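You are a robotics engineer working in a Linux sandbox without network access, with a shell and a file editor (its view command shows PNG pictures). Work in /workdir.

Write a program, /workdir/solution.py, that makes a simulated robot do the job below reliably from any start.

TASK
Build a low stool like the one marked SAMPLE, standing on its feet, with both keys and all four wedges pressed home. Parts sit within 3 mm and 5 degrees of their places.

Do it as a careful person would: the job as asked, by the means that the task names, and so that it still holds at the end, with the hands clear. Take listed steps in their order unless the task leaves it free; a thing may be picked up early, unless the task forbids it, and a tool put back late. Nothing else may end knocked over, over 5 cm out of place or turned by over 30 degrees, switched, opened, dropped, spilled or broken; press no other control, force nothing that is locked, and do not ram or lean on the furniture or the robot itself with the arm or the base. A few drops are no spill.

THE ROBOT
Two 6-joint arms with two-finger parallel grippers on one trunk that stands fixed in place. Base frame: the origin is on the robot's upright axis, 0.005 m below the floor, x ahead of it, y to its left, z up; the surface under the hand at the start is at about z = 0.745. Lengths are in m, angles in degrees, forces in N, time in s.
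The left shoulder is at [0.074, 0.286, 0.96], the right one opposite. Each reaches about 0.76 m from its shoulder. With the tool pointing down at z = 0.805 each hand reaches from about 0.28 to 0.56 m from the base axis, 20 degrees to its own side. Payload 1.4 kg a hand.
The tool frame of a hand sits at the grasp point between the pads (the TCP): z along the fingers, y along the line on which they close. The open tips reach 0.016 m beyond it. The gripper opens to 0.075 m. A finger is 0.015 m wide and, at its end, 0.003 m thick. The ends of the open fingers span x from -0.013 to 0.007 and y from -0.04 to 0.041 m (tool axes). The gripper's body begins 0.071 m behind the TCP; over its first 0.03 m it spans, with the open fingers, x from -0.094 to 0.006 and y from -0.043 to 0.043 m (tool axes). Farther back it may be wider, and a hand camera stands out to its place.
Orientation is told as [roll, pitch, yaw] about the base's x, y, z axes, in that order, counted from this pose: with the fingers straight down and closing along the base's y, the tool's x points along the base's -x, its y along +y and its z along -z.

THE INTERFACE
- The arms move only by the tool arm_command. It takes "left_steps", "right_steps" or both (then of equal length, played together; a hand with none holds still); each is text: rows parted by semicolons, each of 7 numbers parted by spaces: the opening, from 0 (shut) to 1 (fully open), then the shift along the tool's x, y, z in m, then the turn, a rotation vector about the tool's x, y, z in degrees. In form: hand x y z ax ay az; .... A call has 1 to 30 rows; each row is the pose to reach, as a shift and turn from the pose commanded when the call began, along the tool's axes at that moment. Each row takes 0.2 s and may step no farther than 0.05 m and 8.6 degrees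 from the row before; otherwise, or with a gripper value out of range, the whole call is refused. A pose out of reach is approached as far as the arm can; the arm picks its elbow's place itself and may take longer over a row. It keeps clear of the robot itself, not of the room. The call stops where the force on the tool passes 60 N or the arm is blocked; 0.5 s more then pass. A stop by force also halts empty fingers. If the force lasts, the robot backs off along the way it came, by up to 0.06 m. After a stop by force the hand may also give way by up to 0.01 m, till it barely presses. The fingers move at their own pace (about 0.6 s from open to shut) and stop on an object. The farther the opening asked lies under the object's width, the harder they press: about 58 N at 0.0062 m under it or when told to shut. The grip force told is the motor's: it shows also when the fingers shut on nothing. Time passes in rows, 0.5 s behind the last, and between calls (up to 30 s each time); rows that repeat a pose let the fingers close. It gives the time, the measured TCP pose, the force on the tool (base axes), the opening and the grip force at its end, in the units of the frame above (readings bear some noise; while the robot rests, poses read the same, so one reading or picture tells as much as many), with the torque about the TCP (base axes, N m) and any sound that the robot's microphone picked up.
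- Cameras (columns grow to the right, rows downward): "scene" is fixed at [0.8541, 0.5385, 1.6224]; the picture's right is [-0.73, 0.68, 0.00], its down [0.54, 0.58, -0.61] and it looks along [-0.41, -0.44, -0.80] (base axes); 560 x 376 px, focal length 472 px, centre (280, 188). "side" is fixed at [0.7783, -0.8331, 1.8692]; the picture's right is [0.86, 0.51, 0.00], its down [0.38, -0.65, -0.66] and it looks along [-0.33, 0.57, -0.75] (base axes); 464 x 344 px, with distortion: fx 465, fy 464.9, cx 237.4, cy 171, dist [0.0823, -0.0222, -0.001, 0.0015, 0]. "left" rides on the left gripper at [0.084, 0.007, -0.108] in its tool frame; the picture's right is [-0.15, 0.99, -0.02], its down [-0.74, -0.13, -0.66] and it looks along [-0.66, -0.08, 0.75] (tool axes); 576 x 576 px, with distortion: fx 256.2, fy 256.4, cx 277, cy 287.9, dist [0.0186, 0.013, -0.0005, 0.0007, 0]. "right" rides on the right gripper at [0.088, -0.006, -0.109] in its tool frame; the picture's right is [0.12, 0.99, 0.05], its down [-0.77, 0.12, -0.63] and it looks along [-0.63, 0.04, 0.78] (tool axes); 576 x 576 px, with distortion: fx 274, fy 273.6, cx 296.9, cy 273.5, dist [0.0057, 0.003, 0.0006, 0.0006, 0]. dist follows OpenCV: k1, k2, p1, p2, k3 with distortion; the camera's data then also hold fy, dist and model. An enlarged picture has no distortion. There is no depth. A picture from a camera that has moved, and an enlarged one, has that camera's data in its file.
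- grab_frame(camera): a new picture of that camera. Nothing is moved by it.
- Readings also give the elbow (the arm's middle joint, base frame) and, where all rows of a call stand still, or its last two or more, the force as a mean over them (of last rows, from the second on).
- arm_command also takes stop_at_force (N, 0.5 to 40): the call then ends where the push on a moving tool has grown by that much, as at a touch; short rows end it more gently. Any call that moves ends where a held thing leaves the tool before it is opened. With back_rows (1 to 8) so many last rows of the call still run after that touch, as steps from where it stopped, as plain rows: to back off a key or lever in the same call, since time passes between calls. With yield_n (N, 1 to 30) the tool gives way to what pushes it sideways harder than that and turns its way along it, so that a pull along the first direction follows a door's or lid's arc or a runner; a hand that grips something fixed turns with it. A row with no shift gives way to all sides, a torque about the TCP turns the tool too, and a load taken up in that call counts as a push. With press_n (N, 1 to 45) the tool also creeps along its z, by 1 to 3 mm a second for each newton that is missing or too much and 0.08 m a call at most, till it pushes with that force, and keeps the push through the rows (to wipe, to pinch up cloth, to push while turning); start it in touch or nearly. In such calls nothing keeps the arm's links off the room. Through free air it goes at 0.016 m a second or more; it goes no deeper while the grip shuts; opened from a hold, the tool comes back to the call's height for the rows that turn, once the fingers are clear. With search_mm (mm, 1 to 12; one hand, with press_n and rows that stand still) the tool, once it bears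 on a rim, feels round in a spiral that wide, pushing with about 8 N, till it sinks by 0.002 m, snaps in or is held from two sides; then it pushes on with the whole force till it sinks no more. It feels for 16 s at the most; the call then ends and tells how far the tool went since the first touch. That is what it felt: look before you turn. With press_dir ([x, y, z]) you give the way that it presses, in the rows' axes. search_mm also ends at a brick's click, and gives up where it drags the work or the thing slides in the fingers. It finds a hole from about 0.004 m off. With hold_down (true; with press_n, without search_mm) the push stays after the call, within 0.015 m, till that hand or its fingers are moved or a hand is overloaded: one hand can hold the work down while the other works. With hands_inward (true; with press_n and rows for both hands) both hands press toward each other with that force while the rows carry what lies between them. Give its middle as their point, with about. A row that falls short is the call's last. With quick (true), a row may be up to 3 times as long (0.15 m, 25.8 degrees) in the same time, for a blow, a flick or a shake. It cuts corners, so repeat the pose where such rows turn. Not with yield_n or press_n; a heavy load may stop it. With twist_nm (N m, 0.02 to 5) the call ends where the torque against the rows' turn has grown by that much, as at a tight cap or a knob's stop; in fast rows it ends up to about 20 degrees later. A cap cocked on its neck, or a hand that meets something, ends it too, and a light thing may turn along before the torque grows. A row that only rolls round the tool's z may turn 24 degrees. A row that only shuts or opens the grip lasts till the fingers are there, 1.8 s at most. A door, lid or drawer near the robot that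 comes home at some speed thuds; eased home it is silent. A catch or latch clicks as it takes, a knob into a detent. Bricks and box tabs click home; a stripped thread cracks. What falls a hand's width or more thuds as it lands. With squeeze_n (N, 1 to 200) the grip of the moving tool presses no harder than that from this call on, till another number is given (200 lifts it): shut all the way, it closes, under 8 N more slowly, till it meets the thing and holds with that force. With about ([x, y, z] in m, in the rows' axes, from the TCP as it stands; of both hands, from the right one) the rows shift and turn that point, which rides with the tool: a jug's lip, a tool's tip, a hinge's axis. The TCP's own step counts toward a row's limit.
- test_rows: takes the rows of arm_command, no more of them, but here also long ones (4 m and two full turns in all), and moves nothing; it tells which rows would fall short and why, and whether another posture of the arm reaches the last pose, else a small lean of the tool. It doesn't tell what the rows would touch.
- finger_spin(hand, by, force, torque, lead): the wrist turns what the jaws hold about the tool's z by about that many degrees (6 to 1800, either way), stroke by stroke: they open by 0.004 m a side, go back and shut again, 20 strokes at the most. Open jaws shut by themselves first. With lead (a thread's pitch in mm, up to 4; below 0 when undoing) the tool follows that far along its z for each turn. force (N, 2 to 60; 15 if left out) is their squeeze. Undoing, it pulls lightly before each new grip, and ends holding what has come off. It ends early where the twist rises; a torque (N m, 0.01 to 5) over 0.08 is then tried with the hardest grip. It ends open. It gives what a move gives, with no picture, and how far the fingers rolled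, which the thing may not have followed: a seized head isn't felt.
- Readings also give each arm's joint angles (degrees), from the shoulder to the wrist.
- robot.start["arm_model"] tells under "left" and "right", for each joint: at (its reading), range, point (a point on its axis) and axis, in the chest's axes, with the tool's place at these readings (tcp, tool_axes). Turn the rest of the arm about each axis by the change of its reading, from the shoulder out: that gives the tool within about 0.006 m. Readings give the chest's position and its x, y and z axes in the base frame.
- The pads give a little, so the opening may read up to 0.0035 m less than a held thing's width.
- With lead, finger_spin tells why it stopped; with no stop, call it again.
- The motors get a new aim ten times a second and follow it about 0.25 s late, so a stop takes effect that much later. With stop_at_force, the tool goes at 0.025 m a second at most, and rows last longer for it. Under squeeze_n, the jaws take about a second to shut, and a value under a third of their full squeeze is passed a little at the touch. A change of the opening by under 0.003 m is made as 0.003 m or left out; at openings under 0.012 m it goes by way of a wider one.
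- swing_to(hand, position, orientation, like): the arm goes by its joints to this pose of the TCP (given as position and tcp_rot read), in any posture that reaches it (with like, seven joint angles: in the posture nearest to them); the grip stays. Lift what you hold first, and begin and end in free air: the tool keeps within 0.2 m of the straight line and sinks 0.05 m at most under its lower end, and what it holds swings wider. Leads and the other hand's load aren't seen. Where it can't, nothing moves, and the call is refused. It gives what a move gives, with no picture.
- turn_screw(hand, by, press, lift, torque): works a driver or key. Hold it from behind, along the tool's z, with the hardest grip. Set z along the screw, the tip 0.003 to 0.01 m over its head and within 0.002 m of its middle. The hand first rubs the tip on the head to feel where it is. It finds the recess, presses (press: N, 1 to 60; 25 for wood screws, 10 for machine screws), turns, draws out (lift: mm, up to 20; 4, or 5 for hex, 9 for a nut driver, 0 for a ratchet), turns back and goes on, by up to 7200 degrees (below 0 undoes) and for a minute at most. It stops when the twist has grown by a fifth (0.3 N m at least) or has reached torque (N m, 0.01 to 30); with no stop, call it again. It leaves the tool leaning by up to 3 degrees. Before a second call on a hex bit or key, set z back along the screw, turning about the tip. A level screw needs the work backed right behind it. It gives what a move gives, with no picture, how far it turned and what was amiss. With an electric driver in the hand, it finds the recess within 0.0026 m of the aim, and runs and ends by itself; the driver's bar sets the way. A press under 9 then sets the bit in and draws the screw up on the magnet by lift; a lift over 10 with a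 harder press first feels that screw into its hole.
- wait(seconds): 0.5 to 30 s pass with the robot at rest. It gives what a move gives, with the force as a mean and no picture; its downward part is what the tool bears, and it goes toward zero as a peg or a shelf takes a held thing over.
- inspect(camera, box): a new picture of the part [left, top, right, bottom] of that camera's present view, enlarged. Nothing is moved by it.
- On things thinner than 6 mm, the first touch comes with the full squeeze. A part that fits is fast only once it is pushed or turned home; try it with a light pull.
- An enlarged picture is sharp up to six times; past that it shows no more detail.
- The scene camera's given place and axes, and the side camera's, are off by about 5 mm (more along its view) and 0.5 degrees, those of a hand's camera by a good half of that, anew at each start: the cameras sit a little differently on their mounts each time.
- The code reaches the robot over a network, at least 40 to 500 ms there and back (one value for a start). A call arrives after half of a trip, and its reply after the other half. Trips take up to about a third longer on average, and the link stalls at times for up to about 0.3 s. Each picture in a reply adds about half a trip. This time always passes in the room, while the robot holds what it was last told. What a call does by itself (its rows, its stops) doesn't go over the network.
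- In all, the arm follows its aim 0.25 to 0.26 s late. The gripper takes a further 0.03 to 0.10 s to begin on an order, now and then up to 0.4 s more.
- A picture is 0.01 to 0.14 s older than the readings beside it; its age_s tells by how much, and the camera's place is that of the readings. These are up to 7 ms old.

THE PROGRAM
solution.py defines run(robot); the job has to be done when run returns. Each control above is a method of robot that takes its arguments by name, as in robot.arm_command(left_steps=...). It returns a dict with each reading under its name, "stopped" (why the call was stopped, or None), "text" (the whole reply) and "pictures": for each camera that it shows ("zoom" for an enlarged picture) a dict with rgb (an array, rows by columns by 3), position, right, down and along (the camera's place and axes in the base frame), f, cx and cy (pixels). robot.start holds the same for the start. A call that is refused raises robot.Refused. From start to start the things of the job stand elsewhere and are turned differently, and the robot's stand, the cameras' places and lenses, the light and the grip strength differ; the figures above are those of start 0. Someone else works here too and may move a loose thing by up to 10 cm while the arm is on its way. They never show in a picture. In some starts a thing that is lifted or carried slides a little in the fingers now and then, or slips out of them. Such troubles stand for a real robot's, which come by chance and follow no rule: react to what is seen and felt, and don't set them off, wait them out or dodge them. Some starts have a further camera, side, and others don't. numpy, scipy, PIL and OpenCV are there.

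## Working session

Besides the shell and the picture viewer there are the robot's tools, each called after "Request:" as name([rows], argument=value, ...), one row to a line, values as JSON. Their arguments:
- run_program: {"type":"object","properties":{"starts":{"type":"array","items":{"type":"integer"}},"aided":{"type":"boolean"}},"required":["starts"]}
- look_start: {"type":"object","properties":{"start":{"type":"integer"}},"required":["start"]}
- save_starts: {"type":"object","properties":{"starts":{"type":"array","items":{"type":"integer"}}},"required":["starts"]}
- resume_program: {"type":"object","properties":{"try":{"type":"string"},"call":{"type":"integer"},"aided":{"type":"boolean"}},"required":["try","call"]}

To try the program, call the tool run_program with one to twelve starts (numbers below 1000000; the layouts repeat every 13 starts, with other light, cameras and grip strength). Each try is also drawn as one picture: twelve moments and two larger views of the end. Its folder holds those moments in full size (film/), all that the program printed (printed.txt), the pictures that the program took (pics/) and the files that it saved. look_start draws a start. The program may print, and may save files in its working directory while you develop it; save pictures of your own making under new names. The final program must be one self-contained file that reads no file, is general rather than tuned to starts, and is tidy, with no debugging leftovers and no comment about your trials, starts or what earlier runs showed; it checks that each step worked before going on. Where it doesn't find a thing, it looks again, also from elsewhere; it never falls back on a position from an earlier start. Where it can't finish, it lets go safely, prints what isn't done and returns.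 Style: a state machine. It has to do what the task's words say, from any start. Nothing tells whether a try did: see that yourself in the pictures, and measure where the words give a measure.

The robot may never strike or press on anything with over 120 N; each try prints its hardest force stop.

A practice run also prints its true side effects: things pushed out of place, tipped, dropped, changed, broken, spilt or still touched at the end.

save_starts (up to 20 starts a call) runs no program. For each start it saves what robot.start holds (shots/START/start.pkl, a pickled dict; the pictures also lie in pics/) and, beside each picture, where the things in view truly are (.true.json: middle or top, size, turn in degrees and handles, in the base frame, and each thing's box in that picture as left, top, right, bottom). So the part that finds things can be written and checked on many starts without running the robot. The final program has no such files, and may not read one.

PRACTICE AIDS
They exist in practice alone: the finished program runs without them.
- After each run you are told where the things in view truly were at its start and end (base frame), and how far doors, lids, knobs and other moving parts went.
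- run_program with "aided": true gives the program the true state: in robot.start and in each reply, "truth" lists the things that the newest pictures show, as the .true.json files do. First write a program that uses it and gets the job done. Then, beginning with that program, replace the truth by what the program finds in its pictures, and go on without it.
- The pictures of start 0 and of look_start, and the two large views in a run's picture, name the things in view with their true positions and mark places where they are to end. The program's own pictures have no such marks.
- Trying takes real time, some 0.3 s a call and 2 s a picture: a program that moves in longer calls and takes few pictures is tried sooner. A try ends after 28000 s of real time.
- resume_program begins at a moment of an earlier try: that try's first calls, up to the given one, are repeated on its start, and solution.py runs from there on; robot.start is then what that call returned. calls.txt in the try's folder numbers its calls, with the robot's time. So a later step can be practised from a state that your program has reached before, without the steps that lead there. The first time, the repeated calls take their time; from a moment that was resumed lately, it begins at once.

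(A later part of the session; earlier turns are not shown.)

```bash
cd /workdir && cat src/g_find.py src/i_skill.py
```

```text
# ----------------------------------------------------------------------------
# Finding things
# ----------------------------------------------------------------------------

# Where the racks hold their parts, in millimetres from the rack's middle on the bench.
RACKED = {"end rack": [("end", (x, 0, 22)) for x in (-40, 40)],
          "key rack": [("key", (x, 27.5, 4)) for x in (-25, 35)] + [("wedge", (x, -27.5, 8)) for x in (-72, -24, 24, 72)]}
KEY_RACK_PLACE = (15.5, -164, 0)
LOOSE = ("board", "board", "stretcher", "foot", "foot")
# The ways in which a part may lie, upright first.
RESTS = {"foot": [np.eye(3), rot(Y, 90), rot(Y, 180)], "board": [np.eye(3)], "stretcher": [np.eye(3), rot(X, 90)],
         "end": [rot(Y, 90)], "key": [rot(X, 90), rot(Y, 93.6)], "wedge": [rot(X, 94.7)]}
WORK_AREA = np.array([(0.15, -0.8), (1.15, 0.9)])
ON_BENCH = (8, 8, 0.01), (0.01, 0.01, 4)

Outline = collections.namedtuple("Outline", "T inner ring")


def scattered(points, count):
    """Some of the points, as far apart as they come."""
    chosen, gaps = [0], np.full(len(points), np.inf)
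    while len(chosen) < min(count, len(points)):
        gaps = np.minimum(gaps, np.linalg.norm(points - points[chosen[-1]], axis=1))
        chosen.append(int(gaps.argmax()))
    return points[chosen]


def make_outline(shape, scale, rest):
    """How a shape lies over the origin, with points within it and pairs of points of which one is seen beside it."""
    corners = shape.corners @ rest.T * scale
    low, high = corners.min(0), corners.max(0)
    T = pose(-np.r_[(low + high)[:2] / 2, low[2]], rest)
    points = np.random.default_rng(0).uniform(shape.low, shape.high, (6000, 3))
    inner = apply(T, scattered(points[shape.gap(points) < -min(0.003, shape.radius / 20)], 60) * scale)
    x, y = (high - low)[:2] / 2 + min(0.008, shape.radius / 5)
    border = np.vstack([np.linspace(a, b, 40) for a, b in itertools.pairwise([(x, y), (-x, y), (-x, -y), (x, -y), (x, y)])])
    ring = scattered(border, 32)
    return Outline(T, inner, np.array([np.column_stack([ring, np.full(len(ring), z)]) for z in (0, (high - low)[2])]))


class Finder:
    """Finds things by their outline in wood colour, then tests each find by its edges."""

    def __init__(self, rig):
        self.rig, self.scene = rig, rig.scene
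        self.sample = self._add("sample", rig.bench)
        self.end_rack, self.key_rack = (self._add(kind, rig.bench) for kind in RACKED)
        self.parts = [self._add(kind, rig.bench) for kind in LOOSE]
        for rack in (self.end_rack, self.key_rack):
            self.parts += [self._add(kind, rack, place) for kind, place in RACKED[rack.kind]]

    def _add(self, kind, parent, place=(0, 0, 0)):
        T = pose(np.array(place) * self.scene.scale / 1000)
        return self.scene.add(Node(kind, parent, T, None, "rack" if kind in RACKED else "wood"), (1.5, 1.5, 0.5), 1)

    def show(self, root, present):
        for node in self.scene.family(root):
            node.shape = SHAPES[node.kind] if present else None

    def guesses(self, node, view, timber, area, upright):
        """First poses for a thing on the bench, as (score, pose)."""
        scale = self.scene.scale
        if node is self.key_rack:
            beside = pose(np.array(KEY_RACK_PLACE) * scale / 1000)
            return [(1.0, self.end_rack.T @ flip @ beside) for flip in (np.eye(4), HALF_TURN) if self.end_rack.shape]
        shape = SHAPES["racked ends" if node is self.end_rack else node.kind]
        rests = [np.eye(3)] if upright else RESTS[node.kind]
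        return [guess for rest in rests for guess in self.sweep(view, timber, make_outline(shape, scale, rest), area,
                                                               180 if upright or node.kind in LOOSE else 360)]

    def trial(self, view, node, T):
        """How well a thing fits a view from a first pose on, and the scene's poses with it."""
        scene = self.scene
        before, cov = scene.snapshot(), scene.cov.copy()
        scene.reset(node, self.rig.bench, T, *ON_BENCH, np.eye(4))
        self.show(node, True)
        report = scene.fit([view])
        shares, weights = np.array([report.get(member, (0, 0)) for member in scene.family(node)]).T
        after = scene.snapshot()
        self.show(node, False)
        scene.restore(before)
        scene.cov = cov
        return shares @ np.sqrt(weights) / (np.sqrt(weights).sum() + 1), after

    def find(self, nodes, view, area=WORK_AREA, upright=True):
        """Look for things in a view, the best fit first, and pose those that are found."""
        while True:
            missing = {node.kind: node for node in nodes if node.shape is None}
            if not missing:
                return
            timber = self.timber(view)
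            guesses = [(*guess, node) for node in missing.values() for guess in self.guesses(node, view, timber, area, upright)]
            best = (0.5, None, None)
            for _, T, node in sorted(guesses, key=lambda guess: -guess[0])[:6]:
                best = max(best, (*self.trial(view, node, T), node), key=lambda option: option[0])
                if DEBUG>1: print('   ',node.kind,round(_,2),T[:2,3].round(3),round(yaw_of(T)),'best',round(best[0],2))
                if best[0] > 0.7:
                    break
            _, poses, node = best
            if node is None:
                return
            self.scene.restore(poses)
            self.scene.reset(node, self.rig.bench, node.T, (80, 80, 0.01), (0.01, 0.01, 20), np.eye(4))
            self.show(node, True)
            self.scene.measure(view, node)
            self.scene.loosen(node, (1.5, 1.5, 0), (0, 0, 1), np.eye(4))

    def near_edge(self, views):
        """The bench's edge toward the robot, as a pose on it whose y axis points inward. The racks stand square to it."""
        frame = self.key_rack.world() @ pose(SHAPES["key rack"].low * self.scene.scale * Y)
        along, inward = np.meshgrid(np.arange(-0.8, 0.1, 0.01), np.arange(0, -0.13, -0.002))
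        points = apply(frame, np.dstack([along, inward, 0 * along]))
        steps = []
        for view in views:
            pixels = view.project(apply(inv(view.camera.world()), points))
            free = view.inside(pixels, 8) & (self.scene.cast(view, pixels.reshape(-1, 2))[1] < 0).reshape(along.shape)
            colour = cv2.blur(lookup(view.colour, pixels), (1, 5))[:, free.all(0)] if free.all(0).any() else None
            if colour is not None:
                steps.append(np.linalg.norm(colour[6:] - colour[:-6], axis=2) / (colour[3:-3, :, 0] + 30))
        if not steps:
            return frame
        profile = np.minimum(np.hstack(steps), 0.3).mean(1)
        if DEBUG>1: print((profile*100).round().astype(int))
        first = np.flatnonzero(profile > 0.85 * profile.max())[0]
        return frame @ pose(inward[first + 3, 0] * Y) if profile.max() > 1.5 * np.median(profile) else frame

    def timber(self, view):
        """A picture that is 1 on wood, -1 off it and 0 where a known thing is in the way."""
        known = np.zeros(view.rgb.shape[:2], np.uint8)
        back = inv(view.camera.world())
        for node in self.scene.nodes:
            for piece in node.shape.pieces if node.shape else ():
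                points = apply(back @ node.world(), piece * self.scene.size_of(node))
                if points[:, 2].min() > 0.02:
                    cv2.fillConvexPoly(known, cv2.convexHull(view.project(points).round().astype(np.int32)), 1)
        known = cv2.dilate(known, np.ones((3, 3), np.uint8)) | (view.border == 0)
        bench = view.project(apply(back, self._grid(WORK_AREA, 0.01)))
        column, row = bench[view.inside(bench)].astype(int).T
        levels = view.wood[row, column][known[row, column] == 0]
        level = np.percentile(levels, 35) if len(levels) else np.inf
        result = np.clip((cv2.GaussianBlur(view.wood, (0, 0), 1.0) - level - 0.42) / 0.2, -1, 1) * (1 - known)
        return result.astype(np.float32)

    def _grid(self, area, step):
        x, y = np.meshgrid(*(np.arange(low, high, step) for low, high in area.T))
        return np.column_stack([x.ravel(), y.ravel(), np.full(x.size, self.rig.floor())])

    def sweep(self, view, timber, outline, area, turn):
        """The likeliest poses on the bench for an outline, as (score, pose)."""
        back = inv(view.camera.world()).astype(np.float32)

        def shade(spots, points):
            local = apply(back, spots).astype(np.float32)[:, None] + (points @ back[:3, :3].T).astype(np.float32)
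            return lookup(timber, view.project(local))

        def rate(spots, yaw):
            R = rot(Z, yaw)
            inner = shade(spots, outline.inner @ R.T)
            ring = np.minimum(*(shade(spots, level @ R.T) for level in outline.ring))
            return sum(values.sum(1) / (np.abs(values).sum(1) + 0.25 * values.shape[1]) for values in (inner, -ring)) / 1.6

        step = np.clip(np.ptp(outline.inner[:, :2], axis=0).min() / 3, 0.004, 0.012)
        spots = self._grid(area, step)
        core = outline.inner[np.argsort(np.linalg.norm(outline.inner[:, :2], axis=1))[:30:4]]
        spots = spots[shade(spots, core).max(1) > 0.5]
        if not len(spots):
            return []
        yaws = np.arange(0, turn, np.clip(np.degrees(1.3 * step / np.abs(outline.inner[:, :2]).max()), 4, 12))
        scores = np.array([rate(spots, yaw) for yaw in yaws])
        found = []
        while len(found) < 3 and scores.max() > 0.3:
            turn_index, spot = np.unravel_index(scores.argmax(), scores.shape)
            found.append((scores.max(), flat_pose(*spots[spot] - self.rig.floor() * Z, yaws[turn_index]) @ outline.T))
            near = np.linalg.norm(spots - spots[spot], axis=1) < 3.5 * step
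            scores[np.ix_(np.abs(wrap(yaws - yaws[turn_index], turn)) < 20, near)] = -1
        return found


# ----------------------------------------------------------------------------
# Handling parts
# ----------------------------------------------------------------------------

WORLD = np.eye(4)
HOVER = 0.045


class Hands:
    """Taking, carrying and releasing parts, with a look before and after each."""

    def __init__(self, rig):
        self.rig, self.scene = rig, rig.scene
        self.towed = {}

    def mm(self, x, y, z):
        """A shift in the stool's millimetres."""
        return pose(np.array([x, y, z]) * self.scene.scale / 1000)

    def middle(self, node):
        return apply(node.world(), node.shape.middle * self.scene.scale)

    # -- looking -------------------------------------------------------------

    def unsettle(self, node, millimetres):
        """Allow that a thing has slid in the fingers, or on what it stands on."""
        holder = next((arm for arm in self.rig.arms.values() if arm.load is node), None)
        if holder:
            self.scene.loosen(node, millimetres * np.array([1, 0.05, 1]), millimetres * np.array([0.1, 1.4, 0.1]), holder.tool.T)
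        else:
            self.scene.loosen(node, millimetres * np.array([1, 1, 0]), millimetres * np.array([0, 0, 0.5]), WORLD)

    def follow(self):
        """A foot goes where the end that stands in it goes."""
        for foot, end in self.towed.items():
            T = end.world()
            self.scene.reset(foot, self.rig.bench, flat_pose(*T[:2, 3], 0, yaw_of(T)), (1, 1, 0), (0, 0, 1))

    def shove(self, node):
        """Allow that a thing, with all that it is built into, has been shifted well."""
        root = next(link for link in node.chain() if link.parent.parent is None)
        self.unsettle(root, 6)
        if root is not node:
            self.scene.loosen(node, 1.5, 1.5)

    def watch(self, arms, subjects=(), point=None, span=0.15):
        """Look with some hands, and closely round a point with all cameras; the subjects must show where expected."""
        rig = self.rig
        views = [rig.picture(arm.hand) for arm in arms]
        if point is not None:
            views += [rig.picture(name, point, span) for name, camera in rig.cameras.items()
                      if distance(camera.world(), pose(point)) > 1.1 * span and rig.sees(name, point, span)]
        self.follow()
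        report = rig.fit(views, subjects, self.shove)
        if DEBUG: DEBUG.looked(self, views, report, subjects)
        for node in subjects:
            share, weight = report.get(node, (1, 0))
            if (share * weight + 3) / (weight + 3) < 0.5:
                raise Setback("the %s isn't where it should be" % node.kind)
        return report

    def examine(self, arm, part, subjects=()):
        """Look at a part with one hand; at a small one also closely."""
        small = part.shape.radius < 0.05
        return self.watch([arm], [part, *subjects], self.middle(part) if small else None, 0.1)

    # -- moving --------------------------------------------------------------

    def rest(self, arm, turn=45):
        """Put an empty hand up and aside, looking toward the middle of the bench."""
        T = tool_pose((0.29, 0.34 * arm.side, 1.02), -turn * arm.side, 15)
        if distance(arm.tool.T, T) > 0.04 or angle_between(arm.tool.T, T) > 10:
            self.rig.travel(arm, T)

    def make_room(self, arm):
        for other in self.rig.arms.values():
            if other is not arm and other.load is None:
                self.rest(other)

    @staticmethod
    def tool_for(arm, T):
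        """The tool's pose that gives its load a pose."""
        return T @ inv(arm.load.T)

    def bring(self, arm, *poses, step=0.012, forces=()):
        """Take a load straight through some poses, its origin exerting a force at each."""
        leads = [arm.yielding(force, T[:3, 3]) for force, T in zip(forces, poses)]
        self.rig.glide(arm, *[self.tool_for(arm, T) for T in poses], step=step, leads=leads)

    def carry(self, arm, T, subjects=()):
        """Take a load through free air to a pose, and see how it sits in the fingers there."""
        self.rig.travel(arm, self.tool_for(arm, T))
        self.unsettle(arm.load, 0.4)
        self.examine(arm, arm.load, subjects)

    def line_up(self, arm, goal, subjects, mouths, helpers=()):
        """Bring a load before the mouths of its joints, as closely as looking again allows; the goal is a function."""
        mouths = np.atleast_2d(mouths)
        self.bring(arm, goal())
        self.unsettle(arm.load, 0.3)
        self.watch([arm, *helpers], [arm.load, *subjects], mouths.mean(0), 0.12 + np.ptp(mouths, axis=0).max())
        self.rig.settle(arm, self.tool_for(arm, goal()), 0.0014, mouths)

    # -- taking and releasing ------------------------------------------------

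    def take(self, part, plan):
        """Come down on a part and shut the fingers on it."""
        rig, arm = self.rig, plan.arm

        def target(height):
            return lifted(part.world() @ plan.flip @ plan.grasp, height)

        self.make_room(arm)
        arm.grip = plan.opening / FULL_OPENING
        rig.travel(arm, target(HOVER))
        if part.parent is rig.bench:
            self.unsettle(part, 5)
        if part not in self.watch([arm], [part]):
            raise Setback("the %s is out of sight" % part.kind)
        rig.glide(arm, target(0.014))
        self.watch([arm], [part])
        arm.trim(0.5)
        rig.glide(arm, target(0), step=0.006)
        rig.settle(arm, target(0), 0.002, tries=3)
        rig.set_grip(arm, 0, 5)
        if abs(arm.width + 0.0007 - plan.width) > 0.0025:
            rig.set_grip(arm, plan.opening)
            raise Setback("the fingers didn't shut squarely on the %s" % part.kind)
        self.attach(arm, part, inv(arm.tool.T) @ part.world() @ plan.flip, plan.width)

    def attach(self, arm, part, T, width):
        """The pads square and centre the part that they hold."""
        axis = np.abs(T[1, :3]).argmax()
        R = turned(np.cross(T[:3, axis] * np.sign(T[1, axis]), Y)) @ T[:3, :3]
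        pinched = apply(inv(T), PAD) * (1 - np.eye(3)[axis])
        self.scene.reset(part, arm.tool, pose(PAD - R @ pinched, R), (1.2, 0.5, 1.2), (0.4, 2, 0.4), arm.tool.T)
        arm.load, arm.gripped = part, width
        arm.locate(arm.q)

    def fetch(self, part, plan):
        """Take a part and lift it clear."""
        self.take(part, plan)
        self.rig.glide(plan.arm, lifted(plan.arm.tool.T, HOVER))
        plan.arm.trim(0.7)
        self.examine(plan.arm, part)

    def release(self, arm, parent, T, millimetres, degrees, slack=0.014):
        """Open the fingers; the part is then expected at a pose against a new parent."""
        part = arm.load
        self.rig.set_grip(arm, arm.gripped + slack)
        arm.load = None
        self.scene.reset(part, parent, T, millimetres, degrees)
        arm.locate(arm.q)

    def withdraw(self, arm, height=HOVER):
        """Raise an empty hand, on a slant where that gives it more room."""
        rig, T = self.rig, arm.tool.T
        obstacles = rig.things() + rig.partner(arm)

        def goal(slant):
            return shifted(T, height * (Z + slant * np.cross(T[:3, 1], Z)))

        def merit(slant):
            path = straight(arm, T, goal(slant), height / 6)
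            gaps = [-1] if path is None else rig.room(arm, path, arm.width, obstacles)
            return min(gaps) + np.mean(gaps) - 0.002 * abs(slant)

        rig.glide(arm, goal(max((0, -0.4, 0.4, -0.9, 0.9), key=merit)))
        arm.trim(0.7)

    def put_down(self, arm, T):
        """Set a load on the bench and let go."""
        rig, part = self.rig, arm.load
        level = lifted(T, -heights(self.scene.solid(part, T[None]))[0])
        self.carry(arm, lifted(rig.bench.T @ level, 0.04))
        self.bring(arm, lifted(rig.bench.T @ level, 0.006))
        rig.settle(arm, self.tool_for(arm, lifted(rig.bench.T @ level, 0.006)), 0.002, tries=3)
        self.bring(arm, lifted(rig.bench.T @ level, -0.002), step=0.004)
        self.release(arm, rig.bench, level, 0.01, 0.01)
        self.unsettle(part, 3)
        self.withdraw(arm)
        self.watch([arm], [part])
```

```bash
cd /workdir && cat src/h_plan.py
```

```text
# ----------------------------------------------------------------------------
# Choosing grasps, the building site and places to put parts aside
# ----------------------------------------------------------------------------

PAD = np.array([0.0015, 0.0, 0.010])
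SPARE = 66  # how many millimetres the first end is drawn out till the second one stands
MOVE = 2.5  # the cost of putting a part down and taking it up again


def both_ways(*values):
    return sorted({sign * value for value in values for sign in (1, -1)})


# For each kind: the axis on which the fingers close, the width there, and the pads' places with their costs.
PINCHES = {
    "foot": [(0, 42, [((0, y, 7), (y / 45) ** 2) for y in both_ways(0, 20, 40, 60)])],
    "board": [(1, 56, [((x, 0, 7), (x / 45) ** 2) for x in both_ways(0, 25, 50, 75, 120)])],
    "stretcher": [(1, 24, [((x, 0, 20), (x / 60) ** 2) for x in both_ways(0, 25, 50, 70, 125)])],
    "end": [(0, 20, [((0, y, 90), (y / 45) ** 2) for y in both_ways(0, 25, 48)])],
    "key": [(1, 10, [((0, 0, 55), 0.0)]), (0, 16.5, [((0, 0, 57), 1.0)])],
    "wedge": [(0, 19, [((0, 0, 28), 0.0)]), (1, 6.6, [((0, 0, 31), 6.0)])],
}
TILTS = (-30, -15, 0, 8, 16, 24, 32, 40, 46, 52)

Grasps = collections.namedtuple("Grasps", "T width cost")
Plan = collections.namedtuple("Plan", "arm flip grasp width opening way")


def make_grasps(kind, scale):
    """Tool poses in an upright part's frame, with the widths between the pads and the costs."""
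    found, finger = [], finger_shape(1)
    for axis, width, places in PINCHES[kind]:
        for (point, cost), side, tilt in itertools.product(places, (0, 180), TILTS):
            T = tool_pose(np.array(point) * scale / 1000, side + 90 * (axis == 0), tilt) @ pose(-PAD)
            rise = max(0.0038 - apply(T, finger.corners)[:, 2].min(), 0)
            found.append((lifted(T, rise), width * scale / 1000, cost + (tilt / 32) ** 2))
    return Grasps(*map(np.array, zip(*found)))


def make_pokes(kind, scale):
    """Tool poses in a key's or wedge's frame that put the shut fingertips on its head."""
    found = []
    for yaw, tilt, x in itertools.product((0, 90, 180, 270), TILTS, (0, -3, 3)):
        tip = (0.0015 + 0.0055 * np.sign(tilt), 0, 0.016)
        T = tool_pose((x * scale / 1000, 0, SHAPES[kind].high[2] * scale), yaw, tilt) @ pose(np.negative(tip))
        found.append((T, 0.0, (x / 6) ** 2 + (tilt / 32) ** 2))
    return Grasps(*map(np.array, zip(*found)))


class Slot:
    """A place in the stool, in millimetres, with the offsets along which its part comes."""

    def __init__(self, kind, place, *offsets, lean=0.0):
        self.kind, self.place, self.offsets, self.part = kind, np.array(place, float), np.array(offsets, float), None
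        self.lean, self.pushes, self.snapped = lean, 0, False

    def home(self, scale):
        return pose(self.place * scale / 1000, rot(Y, self.lean))

    def way(self, scale):
        return np.array([self.home(scale) @ pose(offset * scale / 1000) for offset in self.offsets])


def make_slots():
    """The stool's places in the order of building."""
    return ([Slot("foot", (x, 0, 0), (0, 0, 40), (0, 0, 0)) for x in (-95, 95)]
            + [Slot("end", (-95, 0, 24), (0, 0, 35), (0, 0, 0)),
               Slot("stretcher", (0, 0, 56), (6, 0, 10), (-SPARE, 0, 0)),
               Slot("end", (95, 0, 24), (0, 0, 35), (-24, 0, 0), (0, 0, 0))]
            + [Slot("key", (109.8 * side, 0, 59.6), (0, 0, 44), (0, 0, 24), lean=3.6 * side) for side in (-1, 1)]
            + [Slot("board", (0, y, 134), (0, 0, 32), (0, 0, 0)) for y in (-34, 34)]
            + [Slot("wedge", (x, y, 138), (0, 0, 24), (0, 0, 0)) for x in (-95, 95) for y in (-34, 34)])


def flat_poses(x, y, z, yaw):
    poses = np.tile(np.eye(4), (len(x), 1, 1))
    poses[:, :3, :3] = Rotation.from_rotvec(np.outer(yaw, Z), degrees=True).as_matrix()
    poses[:, 0, 3], poses[:, 1, 3], poses[:, 2, 3] = x, y, z
    return poses


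def patch(low, high):
    """Points that cover a rectangle on the bench."""
    x, y = np.meshgrid(*(np.linspace(a, b, int((b - a) / 0.015) + 2) for a, b in zip(low[:2], high[:2])))
    return np.column_stack([x.ravel(), y.ravel(), np.zeros(x.size)])


def plan_gaps(points, poses, solids):
    """For each pose, how far the points stay from some solids as seen from above."""
    cell, origin = 0.002, WORK_AREA[0] - 0.2
    grid = np.ones(((WORK_AREA[1] + 0.2 - origin) / cell).astype(int)[::-1], np.uint8)
    for shape, size, T in solids:
        corners = (apply(T, shape.corners * size)[:, :2] - origin) / cell
        cv2.fillConvexPoly(grid, cv2.convexHull(corners.round().astype(np.int32)), 0)
    moved = points @ poses[:, :2, :3].transpose(0, 2, 1) + poses[:, None, :2, 3]
    return lookup(cv2.distanceTransform(grid, cv2.DIST_L2, 5), (moved - origin) / cell).min(1) * cell


class Planner:
    def __init__(self, rig, parts, edge):
        self.rig, self.scene, self.parts, self.edge = rig, rig.scene, parts, edge
        self.slots = make_slots()
        racked = np.mean([part.world()[:3, 3] for part in parts if part.kind not in LOOSE], axis=0)
        self.holder, self.builder = (rig.arms[hand] for hand in (HANDS if racked[1] < 0 else HANDS[::-1]))
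        across = [apply(inv(edge) @ T, shape.corners * size)[:, 0] for shape, size, T in rig.things()]
        self.span = np.concatenate(across).min() - 0.03, np.concatenate(across).max() + 0.08
        self.stool = self.scene.add(Node("stool", rig.bench, np.eye(4)), 0, 0)
        self.holding = []
        self._grasps = {}

    @property
    def site(self):
        return self.stool.world()

    def grasps(self, kind):
        key = kind, round(self.scene.scale, 3)
        if key not in self._grasps:
            self._grasps[key] = make_grasps(*key)
        return self._grasps[key]

    def solid(self, kind, T):
        return Solid(SHAPES[kind], self.scene.scale, T)

    def arms_for(self, kind):
        return [self.builder] if kind in ("end", "stretcher") else [self.builder, self.holder]

    # -- grasps --------------------------------------------------------------

    def opening_for(self, arm, start, grasp, width, obstacles):
        """How far to open the fingers to come down freely on a grasp, or None."""
        path = inverse(arm.hand, np.array([lifted(start @ grasp, h) for h in (0, 0.012, 0.025, 0.045)]))
        for slack in (0.02, 0.012):
            opening = min(width + slack, FULL_OPENING)
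            if self.rig.room(arm, path, opening, obstacles, limit=0.003).min() > 0.002:
                return opening
        return None

    def choose(self, kind, start, way, arms, obstacles, wary=()):
        """The easiest plan to take a part, either way round, from a pose along a way; None if there is none.

        The arm stays clear of the obstacles, and well clear of the wary ones."""
        grasps, options = self.grasps(kind), []
        for arm, flip in itertools.product(arms, (np.eye(4), HALF_TURN)):
            poses = np.array([start @ flip, lifted(start @ flip, 0.045), *way])
            strains = arm.strain(poses[:, None] @ grasps.T)
            costs = grasps.cost + strains[:2].max(0) + strains[2:].max(0)
            options += [(costs[g], arm, flip, grasps.T[g], grasps.width[g]) for g in np.flatnonzero(np.isfinite(costs))]
        best = np.inf, None
        for cost, arm, flip, grasp, width in sorted(options, key=lambda option: option[0])[:150]:
            path = inverse(arm.hand, way @ grasp)
            if cost < best[0] and self.rig.room(arm, path, width + 0.008, obstacles, limit=0.002).min() > 0.001:
                opening = self.opening_for(arm, start @ flip, grasp, width, [*obstacles, *wary, self.solid(kind, start)])
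                gap = min(clearances(body, wary, 0.05).min() for body, _ in arm.bodies(path, width + 0.02))
                if opening and gap > 0.012 and cost + 40 * (0.05 - gap) < best[0]:
                    best = cost + 40 * (0.05 - gap), Plan(arm, flip, grasp, width, opening, way)
        return best[1]

    def poke(self, kind, way, obstacles):
        """The easiest plan to press a key or wedge along a way with the shut fingertips, or None."""
        pokes = make_pokes(kind, self.scene.scale)
        options = [(cost, arm, T) for arm in self.rig.arms.values()
                   for cost, T in zip(pokes.cost + arm.strain(way[:, None] @ pokes.T).max(0), pokes.T) if np.isfinite(cost)]
        for _, arm, T in sorted(options, key=lambda option: option[0]):
            if self.rig.room(arm, inverse(arm.hand, way @ T), 0.0, obstacles, limit=0.003).min() > 0.0025:
                return Plan(arm, np.eye(4), T, 0.0, 0.0, way)
        return None

    def hand_costs(self, arm, grasps, poses, obstacles, slack):
        """The costs of grasps, infinite where the hand alone would touch obstacles at one of a part's poses."""
        costs = grasps.cost.copy()
        for width in np.unique(grasps.width):
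            own = np.flatnonzero(grasps.width == width)
            for body, extra in arm.hand_bodies((poses[:, None] @ grasps.T[own]).reshape(-1, 4, 4), width + slack):
                gaps = np.minimum(clearances(body, obstacles, 0.006), heights(body) - self.rig.floor()) - extra
                costs[own[gaps.reshape(len(poses), -1).min(0) < 0.0015]] = np.inf
        return costs

    def taking_costs(self, arm, kind, start, obstacles):
        grasps, poses = self.grasps(kind), np.array([start, lifted(start, 0.02), lifted(start, 0.045)])
        return (self.hand_costs(arm, grasps, poses, obstacles + [self.solid(kind, start)], 0.012)
                + arm.strain(poses[::2, None] @ grasps.T).max(0))

    def twins(self, kind):
        """For each grasp, the one that it becomes when the part is turned by half a turn."""
        T = self.grasps(kind).T
        return np.abs((HALF_TURN @ T)[:, None] - T).sum((2, 3)).argmin(1)

    # -- the stages of the job, as they should come --------------------------

    def built(self, slot, site):
        """The solids of the stool just before a slot is filled."""
        scale, count = self.scene.scale, self.slots.index(slot)
        drawn = pose(-SPARE * scale / 1000 * X) if count in (3, 4) else np.eye(4)
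        return [self.solid(other.kind, site @ (drawn if other.place[0] <= 0 else np.eye(4)) @ other.home(scale))
                for other in self.slots[:count]]

    def supply(self, kind, parts):
        """The parts of a kind in the order of their use, which begins on the holder's side."""
        shoulder = self.holder.links[0].T
        return sorted((part for part in parts if part.kind == kind), key=lambda part: distance(part.world(), shoulder))

    def waiting(self, slot, layout, part=None):
        """The solids around the stool just before a slot is filled, with the parts lying as a layout tells."""
        kinds = {other.kind for other in self.slots[self.slots.index(slot):]}
        return self.rig.things(self.parts) + [self.solid(other.kind, T) for other, T in layout.items()
                                              if other.kind in kinds and other is not part]

    def hold(self, end, obstacles):
        """A plan for the holder to take the first end where it stands and draw it out."""
        drawn = shifted(end, -SPARE * self.scene.scale / 1000 * self.site[:3, 0])
        return self.choose("end", end, np.array([end, drawn]), [self.holder], obstacles)

    def delivery(self, part, start, slot, layout):
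        """A plan that would take a part from a pose into a slot when its turn comes, or None."""
        scale = self.scene.scale
        obstacles = self.waiting(slot, layout, part) + self.built(slot, self.site)
        way = self.site @ slot.way(scale)
        wary = self.holding if slot in self.slots[3:5] else []
        return self.choose(part.kind, start, way, self.arms_for(part.kind), obstacles, wary)

    # -- the site ------------------------------------------------------------

    def zone(self):
        """The rectangle, in the stool's frame, that building needs."""
        return np.array([(-141 - SPARE, -82, 0), (130, 82, 100)]) * self.scene.scale / 1000

    def on_bench(self, points, poses):
        """For each pose, how far the points lie within the bench's known part."""
        local = inv(self.edge) @ poses
        x, y = np.moveaxis(points @ local[:, :2, :3].transpose(0, 2, 1) + local[:, None, :2, 3], 2, 0)
        return np.minimum.reduce([y, x - self.span[0], self.span[1] - x]).min(1)

    def sites(self, layout):
        """Poses for the stool, the easiest first, judged by the arms' reach."""
        scale, floor = self.scene.scale, self.rig.floor()
        x, y, yaw = (axis.ravel() for axis in np.meshgrid(np.arange(0.2, 0.65, 0.015), np.arange(-0.3, 0.31, 0.015), np.arange(0, 360, 10)))
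        sites = flat_poses(x, y, floor, yaw)
        feet = np.vstack([patch(*np.array([(x - 21, -82), (x + 21, 82)]) * scale / 1000) for x in (-95 - SPARE, 95)])
        sites = sites[self.on_bench(feet, sites) > 0]
        fixed = self.rig.things([part for part in self.parts if part.kind in LOOSE])
        room = np.minimum(self.on_bench(feet, sites) + 0.012, plan_gaps(patch(*self.zone()), sites, fixed))
        sites, costs = sites[room > 0.015], 0.05 / room[room > 0.015]

        def reach(arm, tools, own):
            """At each site, the least cost among some sequences of tool poses."""
            usable = np.flatnonzero(np.isfinite(own))
            totals = [(own[usable] + arm.strain(part[:, None, None] @ tools[:, usable]).max(1)).min(1, initial=np.inf)
                      for part in np.array_split(sites, len(sites) // 300 + 1)]
            return np.concatenate(totals)

        origin = pose(floor * Z)
        for slot in sorted(self.slots, key=lambda slot: -slot.place[2]):
            grasps, way = self.grasps(slot.kind), slot.way(scale)
            tools, kin = way[[0, -1], None] @ grasps.T, self.supply(slot.kind, layout)
            if slot.kind not in LOOSE:
                kin = kin[[other for other in self.slots if other.kind == slot.kind].index(slot):]
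            around = {part: T for part, T in layout.items() if part in kin or part.kind != slot.kind}
            options = []
            for arm in self.arms_for(slot.kind):
                placing = self.hand_costs(arm, grasps, origin @ way, self.built(slot, origin), 0.008)
                taking = np.min([self.taking_costs(arm, slot.kind, layout[part], self.waiting(slot, around, part))
                                 for part in (kin if slot.kind in LOOSE else kin[:1])], axis=0)
                taking = np.minimum(taking, taking[self.twins(slot.kind)]) - grasps.cost
                options.append(reach(arm, tools, placing + (np.minimum(taking, MOVE) if slot.kind in LOOSE else taking)))
            costs = costs + np.min(options, axis=0)
            if slot is self.slots[2]:
                way = np.array([lifted(way[-1], 0.045), shifted(way[-1], -SPARE * scale / 1000 * X)])
                costs += reach(self.holder, way[:, None] @ grasps.T, grasps.cost)
            if slot.kind == "key":
                pokes, way = make_pokes("key", scale), np.array([lifted(slot.home(scale), h) for h in (0.045, 0)])
                own = self.hand_costs(self.builder, pokes, origin @ way, self.built(slot, origin), 0.0)
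                costs += np.min([reach(arm, way[:, None] @ pokes.T, own) for arm in self.rig.arms.values()], axis=0)
            sites, costs = sites[np.isfinite(costs)], costs[np.isfinite(costs)]
            if DEBUG>1: print("   ",slot.kind,slot.place,len(sites))
            if not len(sites):
                return []
        for part, T in layout.items():
            if part.kind in ("board", "stretcher"):
                costs += MOVE * (plan_gaps(patch(*self.zone()), sites, [self.solid(part.kind, T)]) < 0.02)
        if DEBUG: print('sites',len(sites),np.sort(costs)[:5])
        return sites[np.argsort(costs)]

    def choose_site(self):
        """Settle on the easiest site at which the whole job can be played through."""
        layout = {part: part.world() for part in self.parts}
        tried = []
        for site in self.sites(layout):
            if len(tried) < 40 and all(distance(site, T) > 0.025 or angle_between(site, T) > 15 for T in tried):
                tried.append(site)
                self.stool.T = lifted(site, -self.rig.floor())
                if self.rehearse(dict(layout)):
                    return site
        return None

    def rehearse(self, layout):
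        scale, racked = self.scene.scale, {part: T for part, T in layout.items() if part.kind not in LOOSE}
        end = self.site @ self.slots[2].home(scale)
        hold = self.hold(end, self.waiting(self.slots[2], racked))
        if hold is None:
            return False
        self.holding = self.holder.solids(inverse(self.holder.hand, hold.way[-1] @ hold.grasp), hold.width)
        for slot in self.slots:
            kin = self.supply(slot.kind, racked)
            if kin:
                part = next((part for part in kin if self.delivery(part, racked[part], slot, racked)), None)
                if DEBUG and not part: print('  no delivery',slot.kind,slot.place)
                if part is None:
                    return False
                del racked[part]
        placed = {}
        for _ in range(12):
            if len(placed) == 2 and not self.unready(layout):
                return True
            move = self.next_move(layout, placed)
            if move is None:
                if DEBUG: print('  stuck',[p.kind for p in self.unready(layout)],len(placed))
                return False
            part, slot, plan = move
            layout[part] = plan.way[-1]
            if DEBUG: print('  move',part.kind,plan.arm.hand,'slot' if slot else 'aside',plan.way[-1][:2,3].round(2),round(yaw_of(plan.way[-1])),'tilt',round(180-tilt_of(plan.grasp)),'at',apply(plan.grasp,PAD)*1000); getattr(self,'log',[]).append((part,plan.way[-1]))
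            if slot:
                placed[part] = slot
        return False

    # -- readying the loose parts --------------------------------------------

    def zone_solid(self):
        return Solid(Shape([box(*(self.zone().T.ravel() * 1000))], creases=False), 1.0, self.site)

    def goals(self, kind):
        return [slot for slot in self.slots if slot.kind == kind and slot.part is None]

    def is_ready(self, part, T, layout):
        """Whether a board or stretcher lying at a pose is off the site and can later be taken from there."""
        outline = patch(SHAPES[part.kind].low * self.scene.scale, SHAPES[part.kind].high * self.scene.scale)
        return (plan_gaps(outline, T[None], [self.zone_solid()])[0] > 0.012
                and all(self.delivery(part, T, slot, layout) for slot in self.goals(part.kind)))

    def unready(self, layout):
        return [part for part, T in layout.items() if part.kind in ("board", "stretcher") and not self.is_ready(part, T, layout)]

    def next_move(self, layout, placed):
        """The next (part, slot or None, plan) that clears the site or sets a foot on it; None if there is none."""
        for part in sorted(self.unready(layout), key=lambda part: part.kind != "stretcher"):
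            plan = self.aside(part, layout, self.goals(part.kind))
            if plan:
                return part, None, plan
        feet = [part for part in layout if part.kind == "foot" and part not in placed]
        slots = [slot for slot in self.slots[:2] if slot not in placed.values()]
        for slot, part in itertools.product(slots, feet):
            way, others = self.site @ slot.way(self.scene.scale), self.waiting(self.slots[0], layout, part)
            if clearances(self.solid("foot", way[-1:]), others, 0.01)[0] > 0.008:
                plan = self.choose("foot", layout[part], way, self.arms_for("foot"), others)
                if plan:
                    return part, slot, plan
        for part in feet:
            plan = self.aside(part, layout, slots)
            if plan:
                return part, None, plan
        return None

    def aside(self, part, layout, slots):
        """A plan that puts a part where it can later be taken to its slot, or a step nearer to that."""
        scale, kind, random = self.scene.scale, part.kind, np.random.default_rng(2)
        grasps, arms = self.grasps(kind), [self.builder, self.holder]
        others = self.waiting(self.slots[0], layout, part)
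        outline = patch(SHAPES[kind].low * scale, SHAPES[kind].high * scale)
        x, y, yaw = random.uniform((0.2, -0.75, 0), (0.7, 0.75, 360), (12000, 3)).T
        spots = flat_poses(x, y, self.rig.floor(), yaw)
        room = np.minimum(plan_gaps(outline, spots, others), self.on_bench(outline, spots) + 0.005)
        spots, room = spots[room > 0.018][:2500], room[room > 0.018][:2500]
        off_site = plan_gaps(outline, spots, [self.zone_solid()])
        crowding = 0.05 / np.minimum(room, 0.08)
        lying = [grasps.cost + arm.strain(lifted(spots, 0.045)[:, None] @ grasps.T) for arm in arms]
        bring = np.min([(costs + self.taking_costs(arm, kind, layout[part], others)).min(1) for arm, costs in zip(arms, lying)], axis=0)
        onward = []
        for slot in slots:
            way, options = self.site @ slot.way(scale), []
            for arm in self.arms_for(kind):
                placing = self.hand_costs(arm, grasps, way, self.built(slot, self.site) + self.holding * (kind == "stretcher"), 0.008)
                options.append((lying[arms.index(arm)] + placing + arm.strain(way[:, None] @ grasps.T).max(0)).min(1))
            onward.append(np.min(options, axis=0))
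        if kind == "foot":
            direct = np.min(onward, axis=0) + crowding
        else:
            direct = np.where(off_site > 0.022, np.max(onward, axis=0) + crowding + 0.05 / np.maximum(off_site, 0.01), np.inf)
        by_relay = crowding + np.min([(costs + (costs + direct[:, None]).min(0)).min(1) for costs in lying], axis=0)
        for final, costs in ((True, bring + direct), (False, bring + by_relay)):
            for index in np.argsort(costs)[:25]:
                spot = spots[index]
                if np.isfinite(costs[index]) and (kind == "foot" or not final or self.is_ready(part, spot, layout)):
                    plan = self.choose(kind, layout[part], np.array([lifted(spot, 0.04), spot]), arms, others)
                    if plan:
                        return plan
        return None
```

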